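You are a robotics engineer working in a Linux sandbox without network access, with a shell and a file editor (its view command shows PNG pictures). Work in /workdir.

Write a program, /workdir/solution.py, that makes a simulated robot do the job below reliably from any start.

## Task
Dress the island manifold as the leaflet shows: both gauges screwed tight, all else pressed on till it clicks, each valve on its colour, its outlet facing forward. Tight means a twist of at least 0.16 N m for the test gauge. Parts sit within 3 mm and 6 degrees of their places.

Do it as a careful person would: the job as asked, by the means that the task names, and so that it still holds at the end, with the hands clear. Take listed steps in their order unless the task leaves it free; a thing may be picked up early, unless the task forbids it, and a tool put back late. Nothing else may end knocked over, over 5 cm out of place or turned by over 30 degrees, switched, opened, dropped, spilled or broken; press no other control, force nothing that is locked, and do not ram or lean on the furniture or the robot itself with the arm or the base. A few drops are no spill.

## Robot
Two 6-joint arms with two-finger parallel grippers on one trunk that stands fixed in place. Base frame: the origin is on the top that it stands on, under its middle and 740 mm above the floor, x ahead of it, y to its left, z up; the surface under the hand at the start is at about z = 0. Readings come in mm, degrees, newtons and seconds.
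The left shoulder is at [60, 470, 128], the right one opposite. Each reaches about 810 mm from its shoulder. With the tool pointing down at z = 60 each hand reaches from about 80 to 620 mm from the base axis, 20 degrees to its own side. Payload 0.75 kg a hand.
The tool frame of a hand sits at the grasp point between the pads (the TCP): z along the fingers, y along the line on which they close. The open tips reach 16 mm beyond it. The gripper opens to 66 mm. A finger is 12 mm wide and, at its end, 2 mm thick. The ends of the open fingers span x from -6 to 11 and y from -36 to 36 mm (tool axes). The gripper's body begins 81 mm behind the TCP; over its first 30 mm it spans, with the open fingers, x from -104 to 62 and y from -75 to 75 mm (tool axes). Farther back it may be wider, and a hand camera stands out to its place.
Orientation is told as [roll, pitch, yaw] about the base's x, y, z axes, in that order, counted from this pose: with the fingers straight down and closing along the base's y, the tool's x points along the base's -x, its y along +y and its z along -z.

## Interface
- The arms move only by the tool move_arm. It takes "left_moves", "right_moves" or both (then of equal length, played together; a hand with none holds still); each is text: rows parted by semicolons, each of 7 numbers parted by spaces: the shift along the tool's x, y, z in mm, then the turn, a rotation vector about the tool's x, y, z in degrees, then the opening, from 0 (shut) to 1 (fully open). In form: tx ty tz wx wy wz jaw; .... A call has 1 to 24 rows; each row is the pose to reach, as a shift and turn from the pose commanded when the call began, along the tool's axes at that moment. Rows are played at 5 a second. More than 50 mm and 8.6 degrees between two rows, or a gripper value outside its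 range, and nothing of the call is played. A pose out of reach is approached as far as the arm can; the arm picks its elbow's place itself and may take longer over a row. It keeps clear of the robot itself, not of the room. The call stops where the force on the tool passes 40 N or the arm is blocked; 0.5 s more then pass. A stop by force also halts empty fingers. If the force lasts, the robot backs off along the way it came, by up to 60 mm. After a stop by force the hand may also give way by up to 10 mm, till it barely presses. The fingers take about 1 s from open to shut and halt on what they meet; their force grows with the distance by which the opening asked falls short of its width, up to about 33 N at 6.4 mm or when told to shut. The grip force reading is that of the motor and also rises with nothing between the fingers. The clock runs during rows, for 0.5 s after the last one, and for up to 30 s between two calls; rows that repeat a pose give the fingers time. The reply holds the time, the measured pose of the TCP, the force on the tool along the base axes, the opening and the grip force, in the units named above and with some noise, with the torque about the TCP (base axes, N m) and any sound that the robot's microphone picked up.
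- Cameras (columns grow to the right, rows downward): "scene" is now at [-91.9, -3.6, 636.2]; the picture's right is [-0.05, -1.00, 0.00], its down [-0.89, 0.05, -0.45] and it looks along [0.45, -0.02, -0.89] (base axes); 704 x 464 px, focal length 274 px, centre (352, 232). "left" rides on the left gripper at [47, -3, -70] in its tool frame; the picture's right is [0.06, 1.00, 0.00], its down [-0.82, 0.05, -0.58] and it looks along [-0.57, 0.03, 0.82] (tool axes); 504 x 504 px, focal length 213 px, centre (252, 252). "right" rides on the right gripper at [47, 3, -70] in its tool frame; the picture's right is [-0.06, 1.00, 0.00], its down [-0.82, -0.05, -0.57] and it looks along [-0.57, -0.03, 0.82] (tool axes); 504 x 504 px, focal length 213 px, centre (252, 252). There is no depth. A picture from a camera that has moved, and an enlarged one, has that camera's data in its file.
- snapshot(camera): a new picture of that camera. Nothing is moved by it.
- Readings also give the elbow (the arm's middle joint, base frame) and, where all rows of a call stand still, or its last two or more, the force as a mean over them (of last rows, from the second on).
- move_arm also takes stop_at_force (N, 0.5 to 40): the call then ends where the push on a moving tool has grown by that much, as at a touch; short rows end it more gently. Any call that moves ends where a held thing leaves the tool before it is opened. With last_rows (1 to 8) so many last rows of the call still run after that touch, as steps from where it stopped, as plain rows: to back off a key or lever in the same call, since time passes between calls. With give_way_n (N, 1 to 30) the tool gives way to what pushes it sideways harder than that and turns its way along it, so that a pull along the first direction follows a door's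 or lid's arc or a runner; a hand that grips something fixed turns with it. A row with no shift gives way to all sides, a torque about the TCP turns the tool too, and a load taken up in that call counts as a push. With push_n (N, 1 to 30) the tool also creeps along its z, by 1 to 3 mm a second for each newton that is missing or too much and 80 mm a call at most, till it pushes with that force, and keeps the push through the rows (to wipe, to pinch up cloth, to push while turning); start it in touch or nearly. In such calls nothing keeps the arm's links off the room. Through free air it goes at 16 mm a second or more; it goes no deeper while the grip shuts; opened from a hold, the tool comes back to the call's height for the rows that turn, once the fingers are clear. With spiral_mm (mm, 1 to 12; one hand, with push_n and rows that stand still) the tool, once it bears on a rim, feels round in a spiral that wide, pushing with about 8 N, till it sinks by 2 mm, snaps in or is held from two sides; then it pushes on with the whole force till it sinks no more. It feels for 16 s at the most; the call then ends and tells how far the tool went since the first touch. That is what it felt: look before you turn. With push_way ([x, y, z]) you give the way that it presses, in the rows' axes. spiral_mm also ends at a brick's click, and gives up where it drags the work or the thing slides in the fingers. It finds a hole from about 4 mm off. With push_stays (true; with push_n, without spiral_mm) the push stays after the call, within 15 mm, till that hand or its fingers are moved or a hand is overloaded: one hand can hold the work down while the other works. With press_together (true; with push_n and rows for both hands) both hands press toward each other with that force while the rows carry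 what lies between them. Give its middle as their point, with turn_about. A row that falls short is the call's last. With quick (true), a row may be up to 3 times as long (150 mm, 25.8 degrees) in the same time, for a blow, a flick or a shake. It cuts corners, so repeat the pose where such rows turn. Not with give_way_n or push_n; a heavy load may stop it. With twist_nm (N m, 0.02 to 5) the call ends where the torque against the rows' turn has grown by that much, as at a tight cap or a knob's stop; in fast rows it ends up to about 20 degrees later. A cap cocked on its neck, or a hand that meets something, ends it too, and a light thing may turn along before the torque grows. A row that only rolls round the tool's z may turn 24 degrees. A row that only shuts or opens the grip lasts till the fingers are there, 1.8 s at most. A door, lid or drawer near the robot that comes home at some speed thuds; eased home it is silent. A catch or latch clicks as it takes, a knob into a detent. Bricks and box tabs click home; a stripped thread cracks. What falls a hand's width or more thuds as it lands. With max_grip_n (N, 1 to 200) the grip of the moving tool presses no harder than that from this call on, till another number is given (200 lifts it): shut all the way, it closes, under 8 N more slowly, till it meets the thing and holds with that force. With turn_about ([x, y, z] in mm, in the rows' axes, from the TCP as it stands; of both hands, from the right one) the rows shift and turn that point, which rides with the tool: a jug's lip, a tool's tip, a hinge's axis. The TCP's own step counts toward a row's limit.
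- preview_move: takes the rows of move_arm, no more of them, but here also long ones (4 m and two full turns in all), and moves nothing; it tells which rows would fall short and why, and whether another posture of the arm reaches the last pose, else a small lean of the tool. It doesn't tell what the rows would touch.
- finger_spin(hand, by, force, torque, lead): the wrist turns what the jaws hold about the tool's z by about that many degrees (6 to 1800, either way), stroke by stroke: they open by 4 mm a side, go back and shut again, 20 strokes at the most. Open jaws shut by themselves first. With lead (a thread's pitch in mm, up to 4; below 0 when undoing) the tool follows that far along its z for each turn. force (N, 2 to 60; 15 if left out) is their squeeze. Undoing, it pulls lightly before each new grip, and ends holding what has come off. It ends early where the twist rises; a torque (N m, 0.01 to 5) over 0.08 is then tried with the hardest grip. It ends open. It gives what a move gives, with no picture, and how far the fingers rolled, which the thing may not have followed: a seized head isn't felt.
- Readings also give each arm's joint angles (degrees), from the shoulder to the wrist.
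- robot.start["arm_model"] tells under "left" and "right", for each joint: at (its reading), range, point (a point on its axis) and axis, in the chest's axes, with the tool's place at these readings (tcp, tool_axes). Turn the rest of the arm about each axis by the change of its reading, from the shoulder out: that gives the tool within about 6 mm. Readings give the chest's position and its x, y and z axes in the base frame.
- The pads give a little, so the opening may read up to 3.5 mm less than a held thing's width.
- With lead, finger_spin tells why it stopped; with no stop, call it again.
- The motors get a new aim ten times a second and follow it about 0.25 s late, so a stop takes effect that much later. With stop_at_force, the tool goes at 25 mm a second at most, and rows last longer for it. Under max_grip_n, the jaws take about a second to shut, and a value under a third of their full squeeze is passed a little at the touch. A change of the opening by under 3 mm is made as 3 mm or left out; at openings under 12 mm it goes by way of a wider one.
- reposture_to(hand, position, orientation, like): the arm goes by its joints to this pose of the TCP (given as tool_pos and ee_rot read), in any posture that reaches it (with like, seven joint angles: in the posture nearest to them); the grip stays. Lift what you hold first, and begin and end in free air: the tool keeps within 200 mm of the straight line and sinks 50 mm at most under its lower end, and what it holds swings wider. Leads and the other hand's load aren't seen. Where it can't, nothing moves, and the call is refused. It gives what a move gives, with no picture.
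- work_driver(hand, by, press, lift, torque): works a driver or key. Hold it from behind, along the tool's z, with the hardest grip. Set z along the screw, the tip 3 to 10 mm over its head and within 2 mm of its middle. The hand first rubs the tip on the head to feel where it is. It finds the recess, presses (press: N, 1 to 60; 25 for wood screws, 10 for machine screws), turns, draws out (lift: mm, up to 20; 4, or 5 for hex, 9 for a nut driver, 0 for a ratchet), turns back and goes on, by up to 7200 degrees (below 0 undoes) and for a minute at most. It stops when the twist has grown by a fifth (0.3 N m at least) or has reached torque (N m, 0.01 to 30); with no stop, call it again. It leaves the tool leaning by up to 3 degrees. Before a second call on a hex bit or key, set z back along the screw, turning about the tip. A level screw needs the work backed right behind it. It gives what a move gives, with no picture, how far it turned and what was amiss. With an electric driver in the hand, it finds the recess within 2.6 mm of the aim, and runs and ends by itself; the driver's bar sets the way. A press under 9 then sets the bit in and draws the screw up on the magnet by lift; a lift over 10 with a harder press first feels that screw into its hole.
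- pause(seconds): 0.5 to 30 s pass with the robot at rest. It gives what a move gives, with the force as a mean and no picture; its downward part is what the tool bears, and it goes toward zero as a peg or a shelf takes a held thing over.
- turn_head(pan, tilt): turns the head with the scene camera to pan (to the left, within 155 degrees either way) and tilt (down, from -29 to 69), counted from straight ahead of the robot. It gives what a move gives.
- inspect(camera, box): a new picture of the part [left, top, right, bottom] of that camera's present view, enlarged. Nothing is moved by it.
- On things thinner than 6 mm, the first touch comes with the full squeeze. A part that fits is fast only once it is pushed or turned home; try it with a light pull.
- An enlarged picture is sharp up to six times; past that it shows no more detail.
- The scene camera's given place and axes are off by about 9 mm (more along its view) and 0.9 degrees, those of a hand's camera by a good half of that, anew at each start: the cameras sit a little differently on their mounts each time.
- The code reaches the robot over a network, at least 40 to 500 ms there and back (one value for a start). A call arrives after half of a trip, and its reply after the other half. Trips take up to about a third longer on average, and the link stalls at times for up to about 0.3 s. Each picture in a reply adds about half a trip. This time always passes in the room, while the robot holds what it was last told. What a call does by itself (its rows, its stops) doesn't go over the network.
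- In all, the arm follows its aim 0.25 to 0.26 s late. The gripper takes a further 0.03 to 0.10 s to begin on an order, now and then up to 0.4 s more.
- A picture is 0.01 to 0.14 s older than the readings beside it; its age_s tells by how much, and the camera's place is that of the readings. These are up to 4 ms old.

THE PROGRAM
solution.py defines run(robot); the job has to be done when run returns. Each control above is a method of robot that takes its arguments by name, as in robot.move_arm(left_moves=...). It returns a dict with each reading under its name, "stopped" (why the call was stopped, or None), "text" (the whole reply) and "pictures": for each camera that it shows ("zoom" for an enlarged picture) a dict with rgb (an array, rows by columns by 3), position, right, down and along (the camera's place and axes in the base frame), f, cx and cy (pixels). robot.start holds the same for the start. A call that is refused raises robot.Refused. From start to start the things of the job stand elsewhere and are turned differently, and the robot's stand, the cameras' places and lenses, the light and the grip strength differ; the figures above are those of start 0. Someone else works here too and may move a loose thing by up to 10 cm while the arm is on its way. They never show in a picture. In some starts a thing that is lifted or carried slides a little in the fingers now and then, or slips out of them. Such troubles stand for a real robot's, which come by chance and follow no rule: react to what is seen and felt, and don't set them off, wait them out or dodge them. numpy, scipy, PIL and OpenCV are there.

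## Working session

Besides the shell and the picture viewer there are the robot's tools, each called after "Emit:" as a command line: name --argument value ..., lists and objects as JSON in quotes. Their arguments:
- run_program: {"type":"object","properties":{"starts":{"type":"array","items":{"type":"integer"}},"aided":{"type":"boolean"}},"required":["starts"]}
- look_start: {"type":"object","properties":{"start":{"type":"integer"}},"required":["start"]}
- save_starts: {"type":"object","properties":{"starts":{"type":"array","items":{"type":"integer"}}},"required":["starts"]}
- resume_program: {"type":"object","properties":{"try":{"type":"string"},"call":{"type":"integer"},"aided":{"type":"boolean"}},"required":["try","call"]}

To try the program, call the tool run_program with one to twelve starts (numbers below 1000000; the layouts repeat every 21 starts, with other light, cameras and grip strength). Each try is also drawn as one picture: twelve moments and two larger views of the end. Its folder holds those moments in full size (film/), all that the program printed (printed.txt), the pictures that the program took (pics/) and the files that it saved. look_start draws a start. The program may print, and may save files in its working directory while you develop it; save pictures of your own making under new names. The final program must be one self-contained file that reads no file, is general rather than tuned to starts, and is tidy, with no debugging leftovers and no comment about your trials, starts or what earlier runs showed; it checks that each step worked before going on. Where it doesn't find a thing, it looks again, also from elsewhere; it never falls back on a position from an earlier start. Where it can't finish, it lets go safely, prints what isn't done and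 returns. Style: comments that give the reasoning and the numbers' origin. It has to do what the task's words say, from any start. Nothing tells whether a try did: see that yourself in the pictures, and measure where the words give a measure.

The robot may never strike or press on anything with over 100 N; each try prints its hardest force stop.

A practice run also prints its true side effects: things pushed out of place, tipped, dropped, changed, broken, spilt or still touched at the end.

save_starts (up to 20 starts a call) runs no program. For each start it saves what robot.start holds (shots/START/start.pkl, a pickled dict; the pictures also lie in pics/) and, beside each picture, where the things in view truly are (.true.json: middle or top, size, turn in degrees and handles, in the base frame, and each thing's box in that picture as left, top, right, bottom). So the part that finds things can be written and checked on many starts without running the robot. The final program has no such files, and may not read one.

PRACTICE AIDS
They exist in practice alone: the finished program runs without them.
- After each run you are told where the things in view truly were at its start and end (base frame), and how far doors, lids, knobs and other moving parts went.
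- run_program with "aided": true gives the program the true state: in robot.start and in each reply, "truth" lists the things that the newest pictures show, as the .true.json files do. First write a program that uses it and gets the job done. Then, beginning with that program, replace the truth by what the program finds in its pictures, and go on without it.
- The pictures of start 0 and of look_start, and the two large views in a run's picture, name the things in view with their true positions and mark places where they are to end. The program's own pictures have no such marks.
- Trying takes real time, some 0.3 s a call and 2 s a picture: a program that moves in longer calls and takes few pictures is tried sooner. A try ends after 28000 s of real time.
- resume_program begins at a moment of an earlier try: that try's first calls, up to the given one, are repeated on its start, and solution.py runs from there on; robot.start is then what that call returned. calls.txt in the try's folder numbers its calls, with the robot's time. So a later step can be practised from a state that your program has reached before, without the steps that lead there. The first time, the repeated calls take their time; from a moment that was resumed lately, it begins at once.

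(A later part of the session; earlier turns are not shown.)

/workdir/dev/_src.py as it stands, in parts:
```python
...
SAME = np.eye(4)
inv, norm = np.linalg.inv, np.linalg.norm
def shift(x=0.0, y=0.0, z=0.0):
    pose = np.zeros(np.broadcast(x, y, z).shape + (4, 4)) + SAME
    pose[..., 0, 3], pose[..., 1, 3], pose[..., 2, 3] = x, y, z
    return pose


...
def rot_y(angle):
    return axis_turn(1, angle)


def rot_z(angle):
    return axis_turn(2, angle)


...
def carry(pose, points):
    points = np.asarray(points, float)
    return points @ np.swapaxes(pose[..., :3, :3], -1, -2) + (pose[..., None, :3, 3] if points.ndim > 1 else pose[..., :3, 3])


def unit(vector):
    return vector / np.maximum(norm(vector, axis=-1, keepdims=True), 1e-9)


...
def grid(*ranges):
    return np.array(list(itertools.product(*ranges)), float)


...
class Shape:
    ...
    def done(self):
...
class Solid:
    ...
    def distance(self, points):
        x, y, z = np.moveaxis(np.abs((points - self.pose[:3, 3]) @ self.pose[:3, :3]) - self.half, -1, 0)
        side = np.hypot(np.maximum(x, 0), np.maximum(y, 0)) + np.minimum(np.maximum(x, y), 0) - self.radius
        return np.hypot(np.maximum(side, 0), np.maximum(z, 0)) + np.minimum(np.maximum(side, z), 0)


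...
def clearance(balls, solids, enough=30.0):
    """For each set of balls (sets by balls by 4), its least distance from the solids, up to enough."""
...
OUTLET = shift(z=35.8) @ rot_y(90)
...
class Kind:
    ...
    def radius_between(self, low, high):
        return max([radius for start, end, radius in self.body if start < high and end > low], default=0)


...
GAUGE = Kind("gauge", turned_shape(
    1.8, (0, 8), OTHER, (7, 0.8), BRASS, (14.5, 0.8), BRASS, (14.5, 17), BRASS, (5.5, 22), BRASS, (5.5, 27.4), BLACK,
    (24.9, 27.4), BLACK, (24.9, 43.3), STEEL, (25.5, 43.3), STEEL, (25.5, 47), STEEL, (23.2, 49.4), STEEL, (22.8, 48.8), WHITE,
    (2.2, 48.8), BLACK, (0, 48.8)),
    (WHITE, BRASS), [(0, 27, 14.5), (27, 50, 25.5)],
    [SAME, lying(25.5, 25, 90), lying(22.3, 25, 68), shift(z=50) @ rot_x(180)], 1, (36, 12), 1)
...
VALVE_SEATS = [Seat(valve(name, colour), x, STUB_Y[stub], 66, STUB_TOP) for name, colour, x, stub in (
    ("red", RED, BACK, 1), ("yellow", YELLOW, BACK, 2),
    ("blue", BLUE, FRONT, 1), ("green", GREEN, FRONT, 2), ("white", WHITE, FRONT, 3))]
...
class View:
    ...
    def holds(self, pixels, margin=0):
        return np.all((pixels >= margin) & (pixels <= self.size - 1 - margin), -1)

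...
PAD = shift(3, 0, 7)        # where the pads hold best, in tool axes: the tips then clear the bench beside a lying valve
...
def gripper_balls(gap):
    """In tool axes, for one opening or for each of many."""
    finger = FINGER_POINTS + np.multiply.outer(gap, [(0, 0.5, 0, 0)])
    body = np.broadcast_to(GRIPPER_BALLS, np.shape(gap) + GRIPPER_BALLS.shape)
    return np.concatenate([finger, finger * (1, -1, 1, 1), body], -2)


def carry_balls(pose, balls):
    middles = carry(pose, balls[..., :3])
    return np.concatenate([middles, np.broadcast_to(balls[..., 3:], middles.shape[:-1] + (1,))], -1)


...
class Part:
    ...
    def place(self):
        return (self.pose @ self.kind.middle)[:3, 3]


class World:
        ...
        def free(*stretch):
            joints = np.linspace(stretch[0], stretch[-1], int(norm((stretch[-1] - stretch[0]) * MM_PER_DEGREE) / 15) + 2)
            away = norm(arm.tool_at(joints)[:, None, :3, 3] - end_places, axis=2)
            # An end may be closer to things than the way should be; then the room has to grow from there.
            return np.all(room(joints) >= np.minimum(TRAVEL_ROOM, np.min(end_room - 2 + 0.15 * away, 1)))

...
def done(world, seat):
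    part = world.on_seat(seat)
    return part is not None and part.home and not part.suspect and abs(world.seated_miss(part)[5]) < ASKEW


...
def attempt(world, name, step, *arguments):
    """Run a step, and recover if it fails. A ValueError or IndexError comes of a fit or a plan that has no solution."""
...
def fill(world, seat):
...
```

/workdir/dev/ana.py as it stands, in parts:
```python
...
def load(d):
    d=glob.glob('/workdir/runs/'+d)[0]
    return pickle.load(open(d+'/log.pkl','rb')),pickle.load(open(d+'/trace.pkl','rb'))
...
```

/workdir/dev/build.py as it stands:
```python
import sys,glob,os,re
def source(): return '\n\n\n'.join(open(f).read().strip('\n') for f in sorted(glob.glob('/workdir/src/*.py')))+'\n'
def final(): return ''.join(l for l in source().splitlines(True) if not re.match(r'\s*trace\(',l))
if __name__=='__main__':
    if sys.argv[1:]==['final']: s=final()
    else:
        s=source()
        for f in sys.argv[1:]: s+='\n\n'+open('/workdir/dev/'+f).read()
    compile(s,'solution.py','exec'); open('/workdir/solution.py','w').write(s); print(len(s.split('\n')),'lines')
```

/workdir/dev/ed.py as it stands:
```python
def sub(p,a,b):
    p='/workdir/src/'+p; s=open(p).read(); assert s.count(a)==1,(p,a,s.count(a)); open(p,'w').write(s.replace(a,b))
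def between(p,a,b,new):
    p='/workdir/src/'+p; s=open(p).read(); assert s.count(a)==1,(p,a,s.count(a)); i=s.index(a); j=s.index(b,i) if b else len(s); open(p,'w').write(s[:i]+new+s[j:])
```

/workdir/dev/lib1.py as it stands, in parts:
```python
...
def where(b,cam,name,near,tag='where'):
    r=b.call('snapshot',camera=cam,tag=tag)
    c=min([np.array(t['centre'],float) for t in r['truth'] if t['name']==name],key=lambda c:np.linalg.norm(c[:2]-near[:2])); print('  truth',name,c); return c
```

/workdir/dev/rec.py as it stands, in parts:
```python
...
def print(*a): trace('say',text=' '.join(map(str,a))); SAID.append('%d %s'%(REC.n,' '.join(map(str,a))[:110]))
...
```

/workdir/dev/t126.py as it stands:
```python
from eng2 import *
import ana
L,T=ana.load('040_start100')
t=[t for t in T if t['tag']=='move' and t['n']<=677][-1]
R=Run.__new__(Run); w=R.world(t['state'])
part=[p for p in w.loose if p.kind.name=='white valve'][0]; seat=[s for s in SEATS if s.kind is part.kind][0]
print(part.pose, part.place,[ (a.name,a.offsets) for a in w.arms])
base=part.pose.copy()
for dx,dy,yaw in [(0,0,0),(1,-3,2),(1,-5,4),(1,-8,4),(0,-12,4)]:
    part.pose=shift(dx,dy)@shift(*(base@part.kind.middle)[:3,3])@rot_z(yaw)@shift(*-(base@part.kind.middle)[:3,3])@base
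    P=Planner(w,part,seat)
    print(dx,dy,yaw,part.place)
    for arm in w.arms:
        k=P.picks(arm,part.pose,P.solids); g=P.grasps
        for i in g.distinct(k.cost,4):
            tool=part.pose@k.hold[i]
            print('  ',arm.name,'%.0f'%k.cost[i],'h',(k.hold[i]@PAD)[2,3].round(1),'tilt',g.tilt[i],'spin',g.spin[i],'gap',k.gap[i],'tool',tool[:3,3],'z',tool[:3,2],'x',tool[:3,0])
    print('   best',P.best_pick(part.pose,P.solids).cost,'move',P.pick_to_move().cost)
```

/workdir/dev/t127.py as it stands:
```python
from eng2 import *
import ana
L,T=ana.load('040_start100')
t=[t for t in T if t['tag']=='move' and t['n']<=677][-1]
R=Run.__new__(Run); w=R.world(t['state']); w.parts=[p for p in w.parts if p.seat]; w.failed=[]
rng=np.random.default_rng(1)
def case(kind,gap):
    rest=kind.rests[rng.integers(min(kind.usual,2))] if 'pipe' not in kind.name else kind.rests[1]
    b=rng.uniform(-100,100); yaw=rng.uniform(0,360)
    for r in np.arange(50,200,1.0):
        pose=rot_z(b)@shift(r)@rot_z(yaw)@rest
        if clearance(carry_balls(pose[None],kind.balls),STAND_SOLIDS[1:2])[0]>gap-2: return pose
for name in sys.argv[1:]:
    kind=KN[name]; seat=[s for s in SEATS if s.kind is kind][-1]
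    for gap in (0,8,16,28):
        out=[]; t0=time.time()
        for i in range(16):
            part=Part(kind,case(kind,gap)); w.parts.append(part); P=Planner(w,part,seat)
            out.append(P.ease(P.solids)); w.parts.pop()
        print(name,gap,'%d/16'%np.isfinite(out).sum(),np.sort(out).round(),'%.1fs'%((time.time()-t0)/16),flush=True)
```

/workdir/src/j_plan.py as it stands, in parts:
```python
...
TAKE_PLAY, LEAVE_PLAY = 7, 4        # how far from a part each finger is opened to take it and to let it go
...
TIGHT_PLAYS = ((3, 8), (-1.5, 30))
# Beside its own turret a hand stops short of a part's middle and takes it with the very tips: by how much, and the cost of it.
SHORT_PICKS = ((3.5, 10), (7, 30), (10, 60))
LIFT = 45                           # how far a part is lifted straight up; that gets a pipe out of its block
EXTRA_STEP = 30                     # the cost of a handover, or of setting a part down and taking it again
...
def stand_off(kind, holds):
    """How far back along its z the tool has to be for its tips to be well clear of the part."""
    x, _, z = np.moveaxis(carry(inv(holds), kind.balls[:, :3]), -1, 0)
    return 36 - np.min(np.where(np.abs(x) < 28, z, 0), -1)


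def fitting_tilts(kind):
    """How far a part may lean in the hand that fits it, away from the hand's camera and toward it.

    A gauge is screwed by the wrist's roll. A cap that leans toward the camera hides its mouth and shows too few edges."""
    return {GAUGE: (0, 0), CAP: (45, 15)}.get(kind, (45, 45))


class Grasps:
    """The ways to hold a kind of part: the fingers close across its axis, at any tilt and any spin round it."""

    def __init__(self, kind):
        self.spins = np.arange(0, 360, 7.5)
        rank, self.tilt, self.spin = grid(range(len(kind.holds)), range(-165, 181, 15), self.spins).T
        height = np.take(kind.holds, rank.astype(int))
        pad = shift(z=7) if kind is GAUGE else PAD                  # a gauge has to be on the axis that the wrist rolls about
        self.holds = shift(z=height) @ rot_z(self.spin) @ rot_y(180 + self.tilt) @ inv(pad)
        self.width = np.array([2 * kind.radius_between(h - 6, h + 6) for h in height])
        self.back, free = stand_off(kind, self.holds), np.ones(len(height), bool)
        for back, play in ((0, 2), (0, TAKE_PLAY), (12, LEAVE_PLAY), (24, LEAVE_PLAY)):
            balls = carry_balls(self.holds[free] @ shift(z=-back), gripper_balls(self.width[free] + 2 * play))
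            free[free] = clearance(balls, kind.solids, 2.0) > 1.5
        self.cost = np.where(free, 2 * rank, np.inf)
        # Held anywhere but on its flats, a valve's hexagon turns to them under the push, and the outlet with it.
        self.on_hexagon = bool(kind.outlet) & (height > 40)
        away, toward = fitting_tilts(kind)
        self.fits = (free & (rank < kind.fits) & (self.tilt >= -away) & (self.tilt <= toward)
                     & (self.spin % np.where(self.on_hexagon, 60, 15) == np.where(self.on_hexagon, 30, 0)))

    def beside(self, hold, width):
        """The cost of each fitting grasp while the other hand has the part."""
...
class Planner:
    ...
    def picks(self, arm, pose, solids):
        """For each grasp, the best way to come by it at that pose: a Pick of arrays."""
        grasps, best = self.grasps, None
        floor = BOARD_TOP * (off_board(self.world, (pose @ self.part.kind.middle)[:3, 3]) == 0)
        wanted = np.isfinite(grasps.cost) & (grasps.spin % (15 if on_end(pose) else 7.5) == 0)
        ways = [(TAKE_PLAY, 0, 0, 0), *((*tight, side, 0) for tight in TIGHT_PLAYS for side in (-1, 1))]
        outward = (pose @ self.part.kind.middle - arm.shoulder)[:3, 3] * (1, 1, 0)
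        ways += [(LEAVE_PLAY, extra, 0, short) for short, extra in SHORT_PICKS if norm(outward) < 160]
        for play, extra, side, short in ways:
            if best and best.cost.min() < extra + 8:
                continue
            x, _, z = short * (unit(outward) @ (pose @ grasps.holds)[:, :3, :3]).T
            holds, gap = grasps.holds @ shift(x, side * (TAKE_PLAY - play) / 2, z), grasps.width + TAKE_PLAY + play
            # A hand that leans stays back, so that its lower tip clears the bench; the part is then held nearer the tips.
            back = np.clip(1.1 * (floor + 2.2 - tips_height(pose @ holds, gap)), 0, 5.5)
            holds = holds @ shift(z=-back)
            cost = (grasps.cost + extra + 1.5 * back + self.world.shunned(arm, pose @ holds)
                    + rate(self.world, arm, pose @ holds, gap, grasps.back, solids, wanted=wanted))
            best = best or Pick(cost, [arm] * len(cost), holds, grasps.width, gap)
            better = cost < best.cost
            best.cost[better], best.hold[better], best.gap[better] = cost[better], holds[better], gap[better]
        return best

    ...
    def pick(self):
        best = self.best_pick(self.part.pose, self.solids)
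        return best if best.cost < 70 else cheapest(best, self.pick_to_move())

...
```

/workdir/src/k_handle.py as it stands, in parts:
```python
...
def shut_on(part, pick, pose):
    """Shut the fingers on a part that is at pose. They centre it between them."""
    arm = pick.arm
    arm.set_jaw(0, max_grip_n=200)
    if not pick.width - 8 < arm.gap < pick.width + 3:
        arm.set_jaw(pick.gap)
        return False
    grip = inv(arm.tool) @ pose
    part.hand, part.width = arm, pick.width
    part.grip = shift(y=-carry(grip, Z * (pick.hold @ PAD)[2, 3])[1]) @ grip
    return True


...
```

```bash
cd /workdir; grep -n "def hexagon" -A8 src/b_shape.py; cat dev/ed.py; cd dev; python3 - <<'E'
from ed import *
sub('j_plan.py','''# Beside its own turret a hand stops short of a part's middle and takes it with the very tips: by how much, and the cost of it.
SHORT_PICKS = ((3.5, 10), (7, 30), (10, 60))
''','''# Beside its turret or the mast a hand stops short of a part's middle and takes it with the very tips: by how much, and the cost.
SHORT_PICKS = ((3.5, 10), (7, 30), (10, 60))
OUTLET_PICK = 25                    # the cost of taking a valve by its outlet's hexagon: for where its body is hard to get at
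''')
between('j_plan.py','''    """The ways to hold a kind of part: the fingers close across its axis''','''        self.back, free =''','''    """The ways to hold a kind of part: the fingers close across its axis or its outlet's, at any tilt and any spin round it."""

    def __init__(self, kind):
        self.spins = np.arange(0, 360, 7.5)
        places = [(shift(z=height), 2 * kind.radius_between(height - 6, height + 6)) for height in kind.holds]
        places += [(OUTLET @ shift(z=(start + end) / 2), 2 * radius) for start, end, radius in kind.outlet[-1:]]
        rank, self.tilt, self.spin = grid(range(len(places)), range(-165, 181, 15), self.spins).T
        place, self.width = (np.array(column)[rank.astype(int)] for column in zip(*places))
        pad = shift(z=7) if kind is GAUGE else PAD                  # a gauge has to be on the axis that the wrist rolls about
        self.holds = place @ rot_z(self.spin) @ rot_y(180 + self.tilt) @ inv(pad)
''')
E
sed -n 36,66p ../src/j_plan.py
```

```text
46:    def hexagon(self, frame, across, low, high, material):
47-        """A flat faces the frame's x."""
48-        a = np.radians(np.arange(30, 390, 60))
49-        return self.prism(frame, across / 3 ** 0.5 * np.c_[np.cos(a), np.sin(a)], low, high, material)
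50-
51-    def done(self):
52-        self.cones = np.array(self.cone_rows, float).reshape(-1, 11)
53-        self.planes = np.array([row[0] for row in self.prism_rows]).reshape(-1, 8, 4)
54-        self.edges = np.concatenate(self.edge_rows)
def sub(p,a,b):
    p='/workdir/src/'+p; s=open(p).read(); assert s.count(a)==1,(p,a,s.count(a)); open(p,'w').write(s.replace(a,b))
def between(p,a,b,new):
    p='/workdir/src/'+p; s=open(p).read(); assert s.count(a)==1,(p,a,s.count(a)); i=s.index(a); j=s.index(b,i) if b else len(s); open(p,'w').write(s[:i]+new+s[j:])


class Grasps:
    """The ways to hold a kind of part: the fingers close across its axis or its outlet's, at any tilt and any spin round it."""

    def __init__(self, kind):
        self.spins = np.arange(0, 360, 7.5)
        places = [(shift(z=height), 2 * kind.radius_between(height - 6, height + 6)) for height in kind.holds]
        places += [(OUTLET @ shift(z=(start + end) / 2), 2 * radius) for start, end, radius in kind.outlet[-1:]]
        rank, self.tilt, self.spin = grid(range(len(places)), range(-165, 181, 15), self.spins).T
        place, self.width = (np.array(column)[rank.astype(int)] for column in zip(*places))
        pad = shift(z=7) if kind is GAUGE else PAD                  # a gauge has to be on the axis that the wrist rolls about
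        self.holds = place @ rot_z(self.spin) @ rot_y(180 + self.tilt) @ inv(pad)
        self.back, free = stand_off(kind, self.holds), np.ones(len(height), bool)
        for back, play in ((0, 2), (0, TAKE_PLAY), (12, LEAVE_PLAY), (24, LEAVE_PLAY)):
            balls = carry_balls(self.holds[free] @ shift(z=-back), gripper_balls(self.width[free] + 2 * play))
            free[free] = clearance(balls, kind.solids, 2.0) > 1.5
        self.cost = np.where(free, 2 * rank, np.inf)
        # Held anywhere but on its flats, a valve's hexagon turns to them under the push, and the outlet with it.
        self.on_hexagon = bool(kind.outlet) & (height > 40)
        away, toward = fitting_tilts(kind)
        self.fits = (free & (rank < kind.fits) & (self.tilt >= -away) & (self.tilt <= toward)
                     & (self.spin % np.where(self.on_hexagon, 60, 15) == np.where(self.on_hexagon, 30, 0)))

    def beside(self, hold, width):
        """The cost of each fitting grasp while the other hand has the part."""
        cost, near = np.full(len(self.holds), np.inf), np.flatnonzero(self.fits)
        for back, gap in ((0, width), (0, width + 2 * TAKE_PLAY), (20, width)):
            balls = carry_balls(self.holds[near] @ shift(z=-back), gripper_balls(self.width[near] + 2 * TAKE_PLAY))
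            room = clearance(balls, gripper_solids(hold, gap), 15.0)
            cost[near] = np.where(room > 5, np.maximum(60 / np.maximum(room, 5), np.nan_to_num(cost[near], posinf=0)), np.inf)
```

```bash
cd /workdir/dev; export OMP_NUM_THREADS=1 OPENBLAS_NUM_THREADS=1; python3 - <<'E'
from ed import *
between('j_plan.py','''        self.back, free = stand_off''','''    def beside(self''','''        on_outlet, on_flats = rank == len(kind.holds), self.spin % 60 == 30
        self.back, free = stand_off(kind, self.holds), on_flats | ~on_outlet
        for back, play in ((0, 2), (0, TAKE_PLAY), (12, LEAVE_PLAY), (24, LEAVE_PLAY)):
            balls = carry_balls(self.holds[free] @ shift(z=-back), gripper_balls(self.width[free] + 2 * play))
            free[free] = clearance(balls, kind.solids, 2.0) > 1.5
        self.cost = np.where(free, np.where(on_outlet, OUTLET_PICK, 2 * rank), np.inf)
        # Held anywhere but on its flats, a valve's hexagon turns to them under the push, and the outlet with it.
        self.on_hexagon = bool(kind.outlet) & (place[:, 2, 3] > 40)
        away, toward = fitting_tilts(kind)
        self.fits = (free & (rank < kind.fits) & (self.tilt >= -away) & (self.tilt <= toward)
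                     & np.where(self.on_hexagon, on_flats, self.spin % 15 == 0))

''')
sub('j_plan.py','''        outward = (pose @ self.part.kind.middle - arm.shoulder)[:3, 3] * (1, 1, 0)
        ways += [(LEAVE_PLAY, extra, 0, short) for short, extra in SHORT_PICKS if norm(outward) < 160]
        for play, extra, side, short in ways:
            if best and best.cost.min() < extra + 8:
                continue
            x, _, z = short * (unit(outward) @ (pose @ grasps.holds)[:, :3, :3]).T
''','''        for post, near in ((arm.shoulder, 160), (SAME, 105)):       # 45 mm more than the robot keeps off turret and mast
            outward = (pose @ self.part.kind.middle - post)[:3, 3] * (1, 1, 0)
            ways += [(LEAVE_PLAY, extra, 0, short * unit(outward)) for short, extra in SHORT_PICKS if norm(outward) < near]
        for play, extra, side, short in ways:
            if best and best.cost.min() < extra + 8:
                continue
            x, _, z = (short @ (pose @ grasps.holds)[:, :3, :3]).T
''')
sub('j_plan.py','''ways = [(TAKE_PLAY, 0, 0, 0), *((*tight, side, 0) for tight''','''ways = [(TAKE_PLAY, 0, 0, 0 * X), *((*tight, side, 0 * X) for tight''')
sub('k_handle.py','''    grip = inv(arm.tool) @ pose
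    part.hand, part.width = arm, pick.width
    part.grip = shift(y=-carry(grip, Z * (pick.hold @ PAD)[2, 3])[1]) @ grip
''','''    grip, pad = inv(arm.tool) @ pose, (pick.hold @ PAD)[:3, 3]
    axis = min(part.kind.solids, key=lambda piece: piece.distance(pad)).pose
    part.hand, part.width = arm, pick.width
    part.grip = shift(y=-carry(grip @ axis, Z * carry(inv(axis), pad)[2])[1]) @ grip
''')
E
(python3 t127.py "white valve" arrester > /tmp/a.txt &  python3 t127.py "red handwheel" cap > /tmp/b.txt; wait); cat /tmp/a.txt /tmp/b.txt; python3 t126.py
```

```text
white valve 0 14/16 [ 8. 10. 10. 17. 18. 21. 39. 40. 40. 46. 53. 56. 66. 69. inf inf] 0.3s
white valve 8 16/16 [ 6.  8.  9. 11. 12. 26. 29. 33. 38. 38. 39. 40. 40. 89. 93. 98.] 0.2s
white valve 16 16/16 [ 6.  7.  8. 11. 15. 23. 23. 23. 24. 27. 32. 34. 37. 41. 44. 55.] 0.2s
white valve 28 16/16 [ 4.  5.  8.  8. 10. 12. 12. 14. 14. 18. 20. 20. 20. 21. 32. 33.] 0.1s
arrester 0 11/16 [  7.   8.   9.  10.  10.  66.  67.  79.  81. 109. 111.  inf  inf  inf  inf  inf] 0.5s
arrester 8 16/16 [ 8. 10. 11. 13. 22. 24. 28. 30. 36. 45. 46. 49. 50. 54. 56. 59.] 0.4s
arrester 16 16/16 [ 5.  6.  7.  8.  9. 11. 11. 11. 12. 13. 13. 14. 14. 20. 22. 34.] 0.1s
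arrester 28 16/16 [4. 6. 6. 6. 6. 7. 7. 7. 7. 8. 8. 9. 9. 9. 9. 9.] 0.1s
red handwheel 0 16/16 [31. 35. 42. 43. 43. 44. 46. 50. 51. 53. 54. 65. 66. 75. 77. 82.] 0.4s
red handwheel 8 16/16 [14. 16. 17. 18. 19. 19. 22. 24. 25. 25. 27. 29. 30. 30. 31. 39.] 0.2s
red handwheel 16 16/16 [11. 11. 11. 12. 12. 13. 13. 13. 14. 14. 15. 15. 16. 16. 17. 23.] 0.1s
red handwheel 28 16/16 [7. 7. 7. 7. 7. 8. 8. 8. 8. 8. 9. 9. 9. 9. 9. 9.] 0.1s
cap 0 13/16 [ 58.  65.  69.  77.  82.  84.  84.  87.  94.  96. 101. 122. 127.  inf  inf  inf] 0.4s
cap 8 16/16 [21. 21. 26. 26. 28. 30. 33. 34. 40. 41. 41. 41. 41. 49. 52. 63.] 0.3s
cap 16 16/16 [12. 12. 13. 15. 15. 15. 15. 15. 19. 21. 22. 22. 22. 23. 25. 29.] 0.2s
cap 28 16/16 [ 8.  9.  9.  9.  9.  9.  9. 10. 10. 10. 10. 10. 10. 10. 10. 12.] 0.1s
[[-0.1  0.   1.  -2.7]
 [ 1.   0.1  0.1 78.6]
 [-0.1  1.  -0.1 14.1]
 [ 0.   0.   0.   1. ]] [29.1 80.2 12.5] [('left', array([-1.1,  0. ,  0.2,  3.1,  0.3, -1.8])), ('right', array([-0.8, -0.1, -0.1,  2.9,  0.8,  4.2]))]
0 0 0 [29.1 80.2 12.5]
   left 44 h 35.8 tilt 75.0 spin 90.0 gap 31.8 tool [ 32.2 103.9  20.6] z [-0.  -0.4 -0.9] x [-0.1  0.9 -0.4]
   left 64 h 18.3 tilt 105.0 spin 67.5 gap 38.8 tool [11.2 86.5 26.1] z [ 0.2 -0.5 -0.9] x [1.  0.2 0.2]
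   left 67 h 14.3 tilt 105.0 spin 67.5 gap 38.8 tool [ 7.2 86.3 26.2] z [ 0.2 -0.5 -0.9] x [1.  0.2 0.2]
   left 67 h 13.0 tilt 120.0 spin 67.5 gap 38.8 tool [ 4.4 85.2 24.7] z [ 0.5 -0.4 -0.8] x [0.9 0.3 0.4]
   best 92.84074890559565 move 128.49596451267644
1 -3 2 [30.1 77.2 12.5]
   left 45 h 35.8 tilt 75.0 spin 90.0 gap 31.8 tool [ 32.4 101.   20.6] z [-0.  -0.4 -0.9] x [-0.1  0.9 -0.4]
   best 93.32959426380968 move 128.98480987089047
1 -5 4 [30.1 75.2 12.5]
   left 45 h 35.8 tilt -75.0 spin 270.0 gap 31.8 tool [ 30.8 104.6  18.4] z [-0.  -0.4 -0.9] x [ 0.1 -0.9  0.4]
   left 45 h 35.8 tilt 75.0 spin 90.0 gap 31.8 tool [31.6 99.1 20.6] z [-0.  -0.4 -0.9] x [-0.1  0.9 -0.4]
   best 93.4980981811736 move 128.52159198399409
1 -8 4 [30.1 72.2 12.5]
   left 45 h 35.8 tilt -75.0 spin 270.0 gap 31.8 tool [ 30.8 101.6  18.4] z [-0.  -0.4 -0.9] x [ 0.1 -0.9  0.4]
   left 47 h 35.8 tilt 75.0 spin 90.0 gap 31.8 tool [31.6 96.1 20.6] z [-0.  -0.4 -0.9] x [-0.1  0.9 -0.4]
   best 93.93511034067632 move 128.95860414349679
0 -12 4 [29.1 68.2 12.5]
   left 45 h 35.8 tilt -75.0 spin 270.0 gap 31.8 tool [29.8 97.6 18.4] z [-0.  -0.4 -0.9] x [ 0.1 -0.9  0.4]
   left 52 h 35.8 tilt 75.0 spin 90.0 gap 31.8 tool [30.6 92.1 20.6] z [-0.  -0.4 -0.9] x [-0.1  0.9 -0.4]
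   best 94.18106650157817 move 129.20456030439865
```

```bash
cd /workdir; cd dev; cat > xo.py <<'E'

OUTLET_PICK=-12
def dress(w):
    for seat in VALVE_SEATS[::-1]: fill(w,seat)
def wind_up(w):
    for arm in w.arms: attempt(w,'park',clear_away,arm)
    print([done(w,s) for s in VALVE_SEATS])
E
sed -i 's/VALVE_SEATS\[::-1\]/VALVE_SEATS/' xo.py; python3 build.py rec.py xo.py
```

```text
2742 lines
```

Emit:
run_program --starts '[142,121,140,132,136,111]'

```text
start 142: the program ran to its end; ended at 552 s after 322 calls; force stops 0; side effects: none; picture: runs/052_start142/film.png
truly, at the start (base frame, mm): red banded valve middle [324.0, 262.0, 12.0], turned -91.0 degrees; red handwheel middle [564.0, -499.0, 10.0], turned 98.0 degrees; yellow banded valve middle [211.0, 397.0, 12.0], turned -5.0 degrees; red handwheel middle [156.0, 35.0, 10.0], turned 68.0 degrees; blue banded valve middle [297.0, 190.0, 12.0], turned 24.0 degrees; blue handwheel middle [171.0, -137.0, 10.0], turned -137.0 degrees; green banded valve middle [393.0, 383.0, 12.0], turned 71.0 degrees; blue handwheel middle [233.0, -428.0, 10.0], turned -55.0 degrees; white banded valve middle [32.0, 85.0, 12.0], turned 69.0 degrees; blue handwheel middle [438.0, -196.0, 10.0], turned 9.0 degrees; test gauge middle [412.0, -291.0, 25.0], turned -161.0 degrees; water hammer arrester middle [220.0, 291.0, 13.0], turned 98.0 degrees; red supply pipe middle [434.0, 315.0, 61.0], turned -85.0 degrees; test gauge middle [195.0, -508.0, 25.0], turned 85.0 degrees; water hammer arrester middle [474.0, -384.0, 13.0], turned 50.0 degrees; blue supply pipe middle [439.0, 259.0, 61.0], turned -85.0 degrees
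truly, at the end (base frame, mm): red banded valve middle [355.0, -75.0, 98.0], turned -89.0 degrees; red handwheel middle [564.0, -499.0, 10.0], turned 98.0 degrees; yellow banded valve middle [355.0, -135.0, 98.0], turned -91.0 degrees; red handwheel middle [156.0, 35.0, 10.0], turned 68.0 degrees; blue banded valve middle [270.0, -75.0, 98.0], turned -90.0 degrees; blue handwheel middle [171.0, -137.0, 10.0], turned -137.0 degrees; green banded valve middle [271.0, -135.0, 98.0], turned -90.0 degrees; blue handwheel middle [233.0, -428.0, 10.0], turned -55.0 degrees; white banded valve middle [271.0, -195.0, 98.0], turned -89.0 degrees; blue handwheel middle [438.0, -196.0, 10.0], turned 9.0 degrees; test gauge middle [412.0, -291.0, 25.0], turned -161.0 degrees; water hammer arrester middle [220.0, 291.0, 13.0], turned 98.0 degrees; red supply pipe middle [434.0, 315.0, 61.0], turned -85.0 degrees; test gauge middle [195.0, -508.0, 25.0], turned 85.0 degrees; water hammer arrester middle [474.0, -384.0, 13.0], turned 50.0 degrees; blue supply pipe middle [439.0, 259.0, 61.0], turned -85.0 degrees
322 [np.True_, np.True_, np.True_, np.True_, np.True_]
calls 322 pics 102 sim 552 cpu 63 real 482

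start 121: the program ran to its end; ended at 525 s after 325 calls; force stops 0; side effects: none; picture: runs/052_start121/film.png
truly, at the start (base frame, mm): red banded valve middle [324.0, 262.0, 12.0], turned -91.0 degrees; red handwheel middle [564.0, -499.0, 10.0], turned 98.0 degrees; yellow banded valve middle [211.0, 397.0, 12.0], turned -5.0 degrees; red handwheel middle [156.0, 35.0, 10.0], turned 68.0 degrees; blue banded valve middle [297.0, 190.0, 12.0], turned 24.0 degrees; blue handwheel middle [171.0, -137.0, 10.0], turned -137.0 degrees; green banded valve middle [393.0, 383.0, 12.0], turned 71.0 degrees; blue handwheel middle [233.0, -428.0, 10.0], turned -55.0 degrees; white banded valve middle [32.0, 85.0, 12.0], turned 69.0 degrees; blue handwheel middle [438.0, -196.0, 10.0], turned 9.0 degrees; test gauge middle [412.0, -291.0, 25.0], turned -161.0 degrees; water hammer arrester middle [220.0, 291.0, 13.0], turned 98.0 degrees; red supply pipe middle [434.0, 315.0, 61.0], turned -85.0 degrees; test gauge middle [195.0, -508.0, 25.0], turned 85.0 degrees; water hammer arrester middle [474.0, -384.0, 13.0], turned 50.0 degrees; blue supply pipe middle [439.0, 259.0, 61.0], turned -85.0 degrees
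truly, at the end (base frame, mm): red banded valve middle [355.0, -75.0, 98.0], turned -89.0 degrees; red handwheel middle [564.0, -499.0, 10.0], turned 98.0 degrees; yellow banded valve middle [355.0, -135.0, 98.0], turned -90.0 degrees; red handwheel middle [156.0, 35.0, 10.0], turned 68.0 degrees; blue banded valve middle [271.0, -75.0, 98.0], turned -90.0 degrees; blue handwheel middle [171.0, -137.0, 10.0], turned -137.0 degrees; green banded valve middle [271.0, -135.0, 98.0], turned -89.0 degrees; blue handwheel middle [233.0, -428.0, 10.0], turned -55.0 degrees; white banded valve middle [271.0, -195.0, 98.0], turned -89.0 degrees; blue handwheel middle [438.0, -196.0, 10.0], turned 9.0 degrees; test gauge middle [412.0, -291.0, 25.0], turned -161.0 degrees; water hammer arrester middle [220.0, 291.0, 13.0], turned 98.0 degrees; red supply pipe middle [434.0, 315.0, 61.0], turned -85.0 degrees; test gauge middle [195.0, -508.0, 25.0], turned 85.0 degrees; water hammer arrester middle [474.0, -384.0, 13.0], turned 50.0 degrees; blue supply pipe middle [439.0, 259.0, 61.0], turned -85.0 degrees
325 [np.True_, np.True_, np.True_, np.True_, np.True_]
calls 325 pics 107 sim 525 cpu 68 real 460

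start 140: the program ran to its end; ended at 635 s after 363 calls; force stops 0; side effects: none; picture: runs/052_start140/film.png
truly, at the start (base frame, mm): red banded valve middle [331.0, 583.0, 12.0], turned 135.0 degrees; red handwheel middle [125.0, -60.0, 10.0], turned -53.0 degrees; yellow banded valve middle [460.0, 498.0, 12.0], turned -38.0 degrees; red handwheel middle [332.0, -206.0, 10.0], turned -89.0 degrees; blue banded valve middle [235.0, 307.0, 12.0], turned 164.0 degrees; blue handwheel middle [483.0, -463.0, 10.0], turned 46.0 degrees; green banded valve middle [105.0, 215.0, 12.0], turned 100.0 degrees; blue handwheel middle [130.0, -127.0, 10.0], turned 7.0 degrees; white banded valve middle [412.0, 410.0, 12.0], turned 35.0 degrees; blue handwheel middle [164.0, 58.0, 10.0], turned 89.0 degrees; test gauge middle [393.0, -351.0, 25.0], turned -138.0 degrees; water hammer arrester middle [210.0, 526.0, 13.0], turned -164.0 degrees; red supply pipe middle [294.0, 453.0, 61.0], turned -71.0 degrees; test gauge middle [407.0, -260.0, 25.0], turned -53.0 degrees; water hammer arrester middle [281.0, -369.0, 13.0], turned -165.0 degrees; blue supply pipe middle [312.0, 400.0, 61.0], turned -71.0 degrees
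truly, at the end (base frame, mm): red banded valve middle [354.0, 24.0, 98.0], turned -90.0 degrees; red handwheel middle [125.0, -60.0, 10.0], turned -53.0 degrees; yellow banded valve middle [355.0, -35.0, 98.0], turned -90.0 degrees; red handwheel middle [332.0, -206.0, 10.0], turned -89.0 degrees; blue banded valve middle [271.0, 24.0, 98.0], turned -90.0 degrees; blue handwheel middle [483.0, -463.0, 10.0], turned 46.0 degrees; green banded valve middle [271.0, -35.0, 98.0], turned -91.0 degrees; blue handwheel middle [130.0, -127.0, 10.0], turned 7.0 degrees; white banded valve middle [271.0, -95.0, 98.0], turned -89.0 degrees; blue handwheel middle [164.0, 58.0, 10.0], turned 89.0 degrees; test gauge middle [393.0, -351.0, 25.0], turned -138.0 degrees; water hammer arrester middle [210.0, 526.0, 13.0], turned -164.0 degrees; red supply pipe middle [294.0, 453.0, 61.0], turned -71.0 degrees; test gauge middle [407.0, -260.0, 25.0], turned -53.0 degrees; water hammer arrester middle [281.0, -369.0, 13.0], turned -165.0 degrees; blue supply pipe middle [312.0, 400.0, 61.0], turned -71.0 degrees
363 [np.True_, np.True_, np.True_, np.True_, np.True_]
calls 363 pics 105 sim 634 cpu 67 real 540

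start 132: the program ran to its end; ended at 631 s after 343 calls; force stops 0; side effects: none; picture: runs/052_start132/film.png
truly, at the start (base frame, mm): red banded valve middle [194.0, 249.0, 12.0], turned 63.0 degrees; red handwheel middle [147.0, -316.0, 10.0], turned -160.0 degrees; yellow banded valve middle [220.0, 119.0, 32.0], turned 47.0 degrees; red handwheel middle [255.0, -398.0, 10.0], turned 9.0 degrees; blue banded valve middle [436.0, 122.0, 12.0], turned 116.0 degrees; blue handwheel middle [196.0, -178.0, 10.0], turned -27.0 degrees; green banded valve middle [535.0, 263.0, 12.0], turned -172.0 degrees; blue handwheel middle [183.0, -404.0, 10.0], turned 77.0 degrees; white banded valve middle [200.0, 359.0, 12.0], turned 169.0 degrees; blue handwheel middle [139.0, -104.0, 10.0], turned -135.0 degrees; test gauge middle [438.0, -45.0, 25.0], turned 162.0 degrees; water hammer arrester middle [298.0, 250.0, 13.0], turned -30.0 degrees; red supply pipe middle [422.0, 355.0, 61.0], turned -69.0 degrees; test gauge middle [471.0, -284.0, 25.0], turned -164.0 degrees; water hammer arrester middle [296.0, -267.0, 13.0], turned 52.0 degrees; blue supply pipe middle [442.0, 303.0, 61.0], turned -69.0 degrees
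truly, at the end (base frame, mm): red banded valve middle [355.0, -25.0, 98.0], turned -90.0 degrees; red handwheel middle [147.0, -316.0, 10.0], turned -160.0 degrees; yellow banded valve middle [355.0, -85.0, 98.0], turned -91.0 degrees; red handwheel middle [255.0, -398.0, 10.0], turned 9.0 degrees; blue banded valve middle [271.0, -25.0, 98.0], turned -90.0 degrees; blue handwheel middle [196.0, -178.0, 10.0], turned -27.0 degrees; green banded valve middle [271.0, -85.0, 98.0], turned -90.0 degrees; blue handwheel middle [183.0, -404.0, 10.0], turned 77.0 degrees; white banded valve middle [271.0, -145.0, 98.0], turned -89.0 degrees; blue handwheel middle [139.0, -104.0, 10.0], turned -135.0 degrees; test gauge middle [438.0, -45.0, 25.0], turned 162.0 degrees; water hammer arrester middle [298.0, 250.0, 13.0], turned -30.0 degrees; red supply pipe middle [422.0, 355.0, 61.0], turned -69.0 degrees; test gauge middle [471.0, -284.0, 25.0], turned -164.0 degrees; water hammer arrester middle [296.0, -267.0, 13.0], turned 52.0 degrees; blue supply pipe middle [442.0, 303.0, 61.0], turned -69.0 degrees
343 [np.True_, np.True_, np.True_, np.True_, np.True_]
calls 343 pics 105 sim 631 cpu 75 real 513

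start 136: the program ran to its end; ended at 738 s after 360 calls; force stops 0; side effects: none; picture: runs/052_start136/film.png
truly, at the start (base frame, mm): red banded valve middle [500.0, 213.0, 12.0], turned 66.0 degrees; red handwheel middle [82.0, -211.0, 10.0], turned -90.0 degrees; yellow banded valve middle [129.0, 234.0, 12.0], turned -165.0 degrees; red handwheel middle [199.0, -261.0, 10.0], turned -28.0 degrees; blue banded valve middle [247.0, 446.0, 12.0], turned 176.0 degrees; blue handwheel middle [9.0, -112.0, 10.0], turned 106.0 degrees; green banded valve middle [144.0, 23.0, 12.0], turned 106.0 degrees; blue handwheel middle [366.0, -330.0, 10.0], turned 154.0 degrees; white banded valve middle [325.0, 350.0, 12.0], turned -158.0 degrees; blue handwheel middle [142.0, -193.0, 10.0], turned 152.0 degrees; test gauge middle [284.0, -421.0, 25.0], turned 0.0 degrees; water hammer arrester middle [258.0, 180.0, 13.0], turned 173.0 degrees; red supply pipe middle [386.0, 266.0, 61.0], turned -121.0 degrees; test gauge middle [292.0, -275.0, 25.0], turned -149.0 degrees; water hammer arrester middle [248.0, -554.0, 13.0], turned -29.0 degrees; blue supply pipe middle [357.0, 217.0, 61.0], turned -121.0 degrees
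truly, at the end (base frame, mm): red banded valve middle [305.0, -75.0, 98.0], turned -90.0 degrees; red handwheel middle [82.0, -211.0, 10.0], turned -90.0 degrees; yellow banded valve middle [305.0, -135.0, 98.0], turned -90.0 degrees; red handwheel middle [199.0, -261.0, 10.0], turned -28.0 degrees; blue banded valve middle [221.0, -75.0, 98.0], turned -90.0 degrees; blue handwheel middle [9.0, -112.0, 10.0], turned 106.0 degrees; green banded valve middle [221.0, -135.0, 98.0], turned -90.0 degrees; blue handwheel middle [366.0, -330.0, 10.0], turned 154.0 degrees; white banded valve middle [221.0, -195.0, 98.0], turned -91.0 degrees; blue handwheel middle [142.0, -193.0, 10.0], turned 152.0 degrees; test gauge middle [284.0, -421.0, 25.0], turned 0.0 degrees; water hammer arrester middle [258.0, 180.0, 13.0], turned 173.0 degrees; red supply pipe middle [386.0, 266.0, 61.0], turned -121.0 degrees; test gauge middle [292.0, -275.0, 25.0], turned -149.0 degrees; water hammer arrester middle [248.0, -554.0, 13.0], turned -29.0 degrees; blue supply pipe middle [357.0, 217.0, 61.0], turned -121.0 degrees
360 [np.True_, np.True_, np.True_, np.True_, np.True_]
calls 360 pics 110 sim 738 cpu 72 real 585

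start 111: the program ran to its end; ended at 574 s after 325 calls; force stops 0; side effects: none; picture: runs/052_start111/film.png
truly, at the start (base frame, mm): red banded valve middle [194.0, 249.0, 12.0], turned 63.0 degrees; red handwheel middle [147.0, -316.0, 10.0], turned -160.0 degrees; yellow banded valve middle [220.0, 119.0, 32.0], turned 47.0 degrees; red handwheel middle [255.0, -398.0, 10.0], turned 9.0 degrees; blue banded valve middle [436.0, 122.0, 12.0], turned 116.0 degrees; blue handwheel middle [196.0, -178.0, 10.0], turned -27.0 degrees; green banded valve middle [535.0, 263.0, 12.0], turned -172.0 degrees; blue handwheel middle [183.0, -404.0, 10.0], turned 77.0 degrees; white banded valve middle [200.0, 359.0, 12.0], turned 169.0 degrees; blue handwheel middle [139.0, -104.0, 10.0], turned -135.0 degrees; test gauge middle [438.0, -45.0, 25.0], turned 162.0 degrees; water hammer arrester middle [298.0, 250.0, 13.0], turned -30.0 degrees; red supply pipe middle [422.0, 355.0, 61.0], turned -69.0 degrees; test gauge middle [471.0, -284.0, 25.0], turned -164.0 degrees; water hammer arrester middle [296.0, -267.0, 13.0], turned 52.0 degrees; blue supply pipe middle [442.0, 303.0, 61.0], turned -69.0 degrees
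truly, at the end (base frame, mm): red banded valve middle [355.0, -25.0, 98.0], turned -89.0 degrees; red handwheel middle [147.0, -316.0, 10.0], turned -160.0 degrees; yellow banded valve middle [355.0, -85.0, 98.0], turned -91.0 degrees; red handwheel middle [255.0, -398.0, 10.0], turned 9.0 degrees; blue banded valve middle [270.0, -26.0, 98.0], turned -90.0 degrees; blue handwheel middle [196.0, -178.0, 10.0], turned -27.0 degrees; green banded valve middle [271.0, -85.0, 98.0], turned -89.0 degrees; blue handwheel middle [183.0, -404.0, 10.0], turned 77.0 degrees; white banded valve middle [271.0, -145.0, 98.0], turned -90.0 degrees; blue handwheel middle [139.0, -104.0, 10.0], turned -135.0 degrees; test gauge middle [438.0, -45.0, 25.0], turned 162.0 degrees; water hammer arrester middle [298.0, 250.0, 13.0], turned -30.0 degrees; red supply pipe middle [422.0, 355.0, 61.0], turned -69.0 degrees; test gauge middle [471.0, -284.0, 25.0], turned -164.0 degrees; water hammer arrester middle [296.0, -267.0, 13.0], turned 52.0 degrees; blue supply pipe middle [442.0, 303.0, 61.0], turned -69.0 degrees
325 [np.True_, np.True_, np.True_, np.True_, np.True_]
calls 325 pics 102 sim 574 cpu 69 real 500
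```

```bash
cd /workdir/dev; python3 - <<'E'
import ana,glob,os,numpy as np
from scipy.spatial.transform import Rotation as Ro
np.set_printoptions(suppress=True,precision=1,linewidth=170)
PAD=np.array([3,0,7,1.])
for d in sorted(glob.glob('/workdir/runs/052_start*')):
    L,T=ana.load(os.path.basename(d)); print(os.path.basename(d),' '.join(t['what'][:5] for t in T if t['tag']=='do'))
    cur=None
    for t in T:
        if t['tag']=='do': cur=t if t['what']=='take' else None
        if t['tag']=='held' and cur:
            p=cur['args'][0]; pad=(p['hold']@PAD)[:3]
            D=t['grip']@np.linalg.inv(t['before'])
            print('   ',t['n'],cur['kind'],'pad',pad,'gap',L[t['n']-2].get(p['arm']+'_finger_gap'),'share %.2f'%t['share'],t['count'],'moved',(D@PAD-PAD)[:3],Ro.from_matrix(D[:3,:3]).as_rotvec(degrees=True))
E
```

```text
052_start111 take set_d take hand_ fit_p take fit_p take hand_ fit_p take hand_ fit_p take hand_ fit_p
    55 blue valve pad [-2.3  0.8 17. ] gap 25.0 share 0.76 184 moved [-0.6 -0.3 -1.2] [-2.6  1.7 -0.9]
    74 red valve pad [-0.  0. 13.] gap 26.1 share 0.83 140 moved [-0.1 -0.1  0.3] [ 0.9 -0.3  0.9]
    131 yellow valve pad [ 0.  0. 45.] gap 19.5 share 0.64 53 moved [ 0.2  0.3 -0.8] [ 0.  -0.7 -1.6]
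    164 blue valve pad [ 0.  0. 13.] gap 26.1 share 0.86 245 moved [-0.1 -0.2  1.7] [ 0.   1.7 -0. ]
    221 green valve pad [-0.3  1.1 13. ] gap 24.6 share 0.91 150 moved [ 0.3 -0.6 -1.1] [ 0.7 -0.4 -0.7]
    278 white valve pad [ 0.  0. 13.] gap 25.7 share 0.86 248 moved [ 0.9 -0.2 -1.5] [ 0.3  1.1 -0.1]
052_start121 take hand_ fit_p take hand_ fit_p take hand_ fit_p take hand_ fit_p take hand_ fit_p
    55 red valve pad [ 0.  0. 13.] gap 25.2 share 0.89 177 moved [ 0.4 -0.4  0.4] [ 2.6 -1.  -0.7]
    108 yellow valve pad [23.4  3.7 35.8] gap 14.8 share 0.82 239 moved [-0.1 -0.1  0.1] [-0.2 -0.6 -0.1]
    154 blue valve pad [-0.  0. 13.] gap 26.0 share 0.81 150 moved [ 0.  -0.3  0.8] [-0.6 -0.6 -0.2]
    212 green valve pad [23.4  3.7 35.8] gap 14.8 share 0.60 24 moved [ 0.1 -0.3  1.4] [ 0.6 -3.  -1.1]
    272 white valve pad [23.4  3.7 35.8] gap 14.8 share 0.67 29 moved [-0.4  0.1  2. ] [ 0.4 -3.3 -0.3]
052_start132 take take take set_d take hand_ fit_p take take fit_p take hand_ fit_p take hand_ fit_p take hand_ fit_p
    72 blue valve pad [-0.6  5.1 14.2] gap 25.3 share 0.78 133 moved [-0.  -0.1  1.9] [-0.4 -0.9 -0.8]
    92 red valve pad [-0.  0. 13.] gap 25.8 share 0.78 131 moved [-0.7 -0.8  0.4] [ 0.  -1.  -0.9]
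    155 yellow valve pad [ 0.  0. 45.] gap 19.8 share 0.62 90 moved [-1.1 -0.1  0.6] [ 0.5 -0.4  1.6]
    192 blue valve pad [-0.  0. 13.] gap 25.9 share 0.88 166 moved [-0.2 -0.7  1.9] [ 0.8 -0.7 -1. ]
    245 green valve pad [-0.3  1.1 13. ] gap 24.4 share 0.87 151 moved [-0.2 -1.1 -1.5] [ 0.5 -0.1 -0.3]
    301 white valve pad [ 0.  0. 13.] gap 25.1 share 0.86 242 moved [ 0.5 -0.3 -1.8] [-1.7  1.1 -1. ]
052_start136 take hand_ fit_p take hand_ fit_p take hand_ fit_p take hand_ fit_p take hand_ set_d take fit_p
    58 red valve pad [24.2  3.  35.8] gap 14.8 share 0.63 26 moved [ 1.3 -0.  -0.1] [ 0.4  1.9 -1.7]
    121 yellow valve pad [23.4  3.7 35.8] gap 14.8 share 0.81 249 moved [ 0.5 -0.3  0.2] [ 1.4  0.4 -0.1]
    174 blue valve pad [ 0.  0. 13.] gap 25.8 share 0.90 253 moved [-0.2 -0.5  0.9] [-1.1  0.5 -0.3]
    238 green valve pad [23.4  3.7 35.8] gap 14.8 share 0.45 21 moved [-1.5 -0.5  2.3] [ 0.7  1.  -1. ]
    288 white valve pad [23.4  3.7 35.8] gap 14.8 share 0.53 27 moved [-0.3 -0.8  1.7] [-0.3 -3.  -0.5]
    327 white valve pad [ 0.  0. 13.] gap 24.4 share 0.61 107 moved [0.1 0.3 1.2] [0.8 1.5 2.5]
052_start140 take hand_ fit_p take hand_ fit_p take hand_ fit_p take hand_ fit_p take hand_ fit_p
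    57 red valve pad [-0.  0. 13.] gap 25.2 share 0.93 176 moved [-0.2  0.2  0.2] [ 1.4 -0.3 -1. ]
    129 yellow valve pad [ 0.  0. 13.] gap 26.0 share 0.88 279 moved [-0.   0.8  0.1] [ 0.4 -0.  -1.9]
    194 blue valve pad [ 0. -0. 13.] gap 25.2 share 0.77 222 moved [-0.4  1.1 -1.2] [-0.6 -0.2 -0.6]
    257 green valve pad [-0.  0. 13.] gap 25.2 share 0.93 170 moved [-0.6  0.2 -0.4] [ 1.3 -1.1 -0.8]
    310 white valve pad [23.4  3.7 35.8] gap 14.8 share 0.89 279 moved [ 0.3  0.9 -0.3] [-0.1  0.1  0.1]
052_start142 take hand_ fit_p take hand_ fit_p take hand_ fit_p take hand_ fit_p take hand_ fit_p
    55 red valve pad [ 0.  0. 13.] gap 25.3 share 0.86 163 moved [-0.4 -0.4  1.5] [-0.7 -0.8 -0.9]
    114 yellow valve pad [23.4  3.7 35.8] gap 14.8 share 0.86 263 moved [-0.2  0.   1.7] [ 0.3  1.3 -1.4]
    166 blue valve pad [-0.  0. 13.] gap 25.2 share 0.79 132 moved [-0.3 -0.6  1.6] [ 0.4 -1.1  0.6]
    226 green valve pad [23.4  3.7 35.8] gap 14.8 share 0.62 24 moved [ 0.2 -0.4  1.1] [ 0.4 -3.  -0.4]
    280 white valve pad [23.4  3.7 35.8] gap 14.8 share 0.49 23 moved [0.7 0.1 0.3] [-0.1 -2.8  0.3]
```

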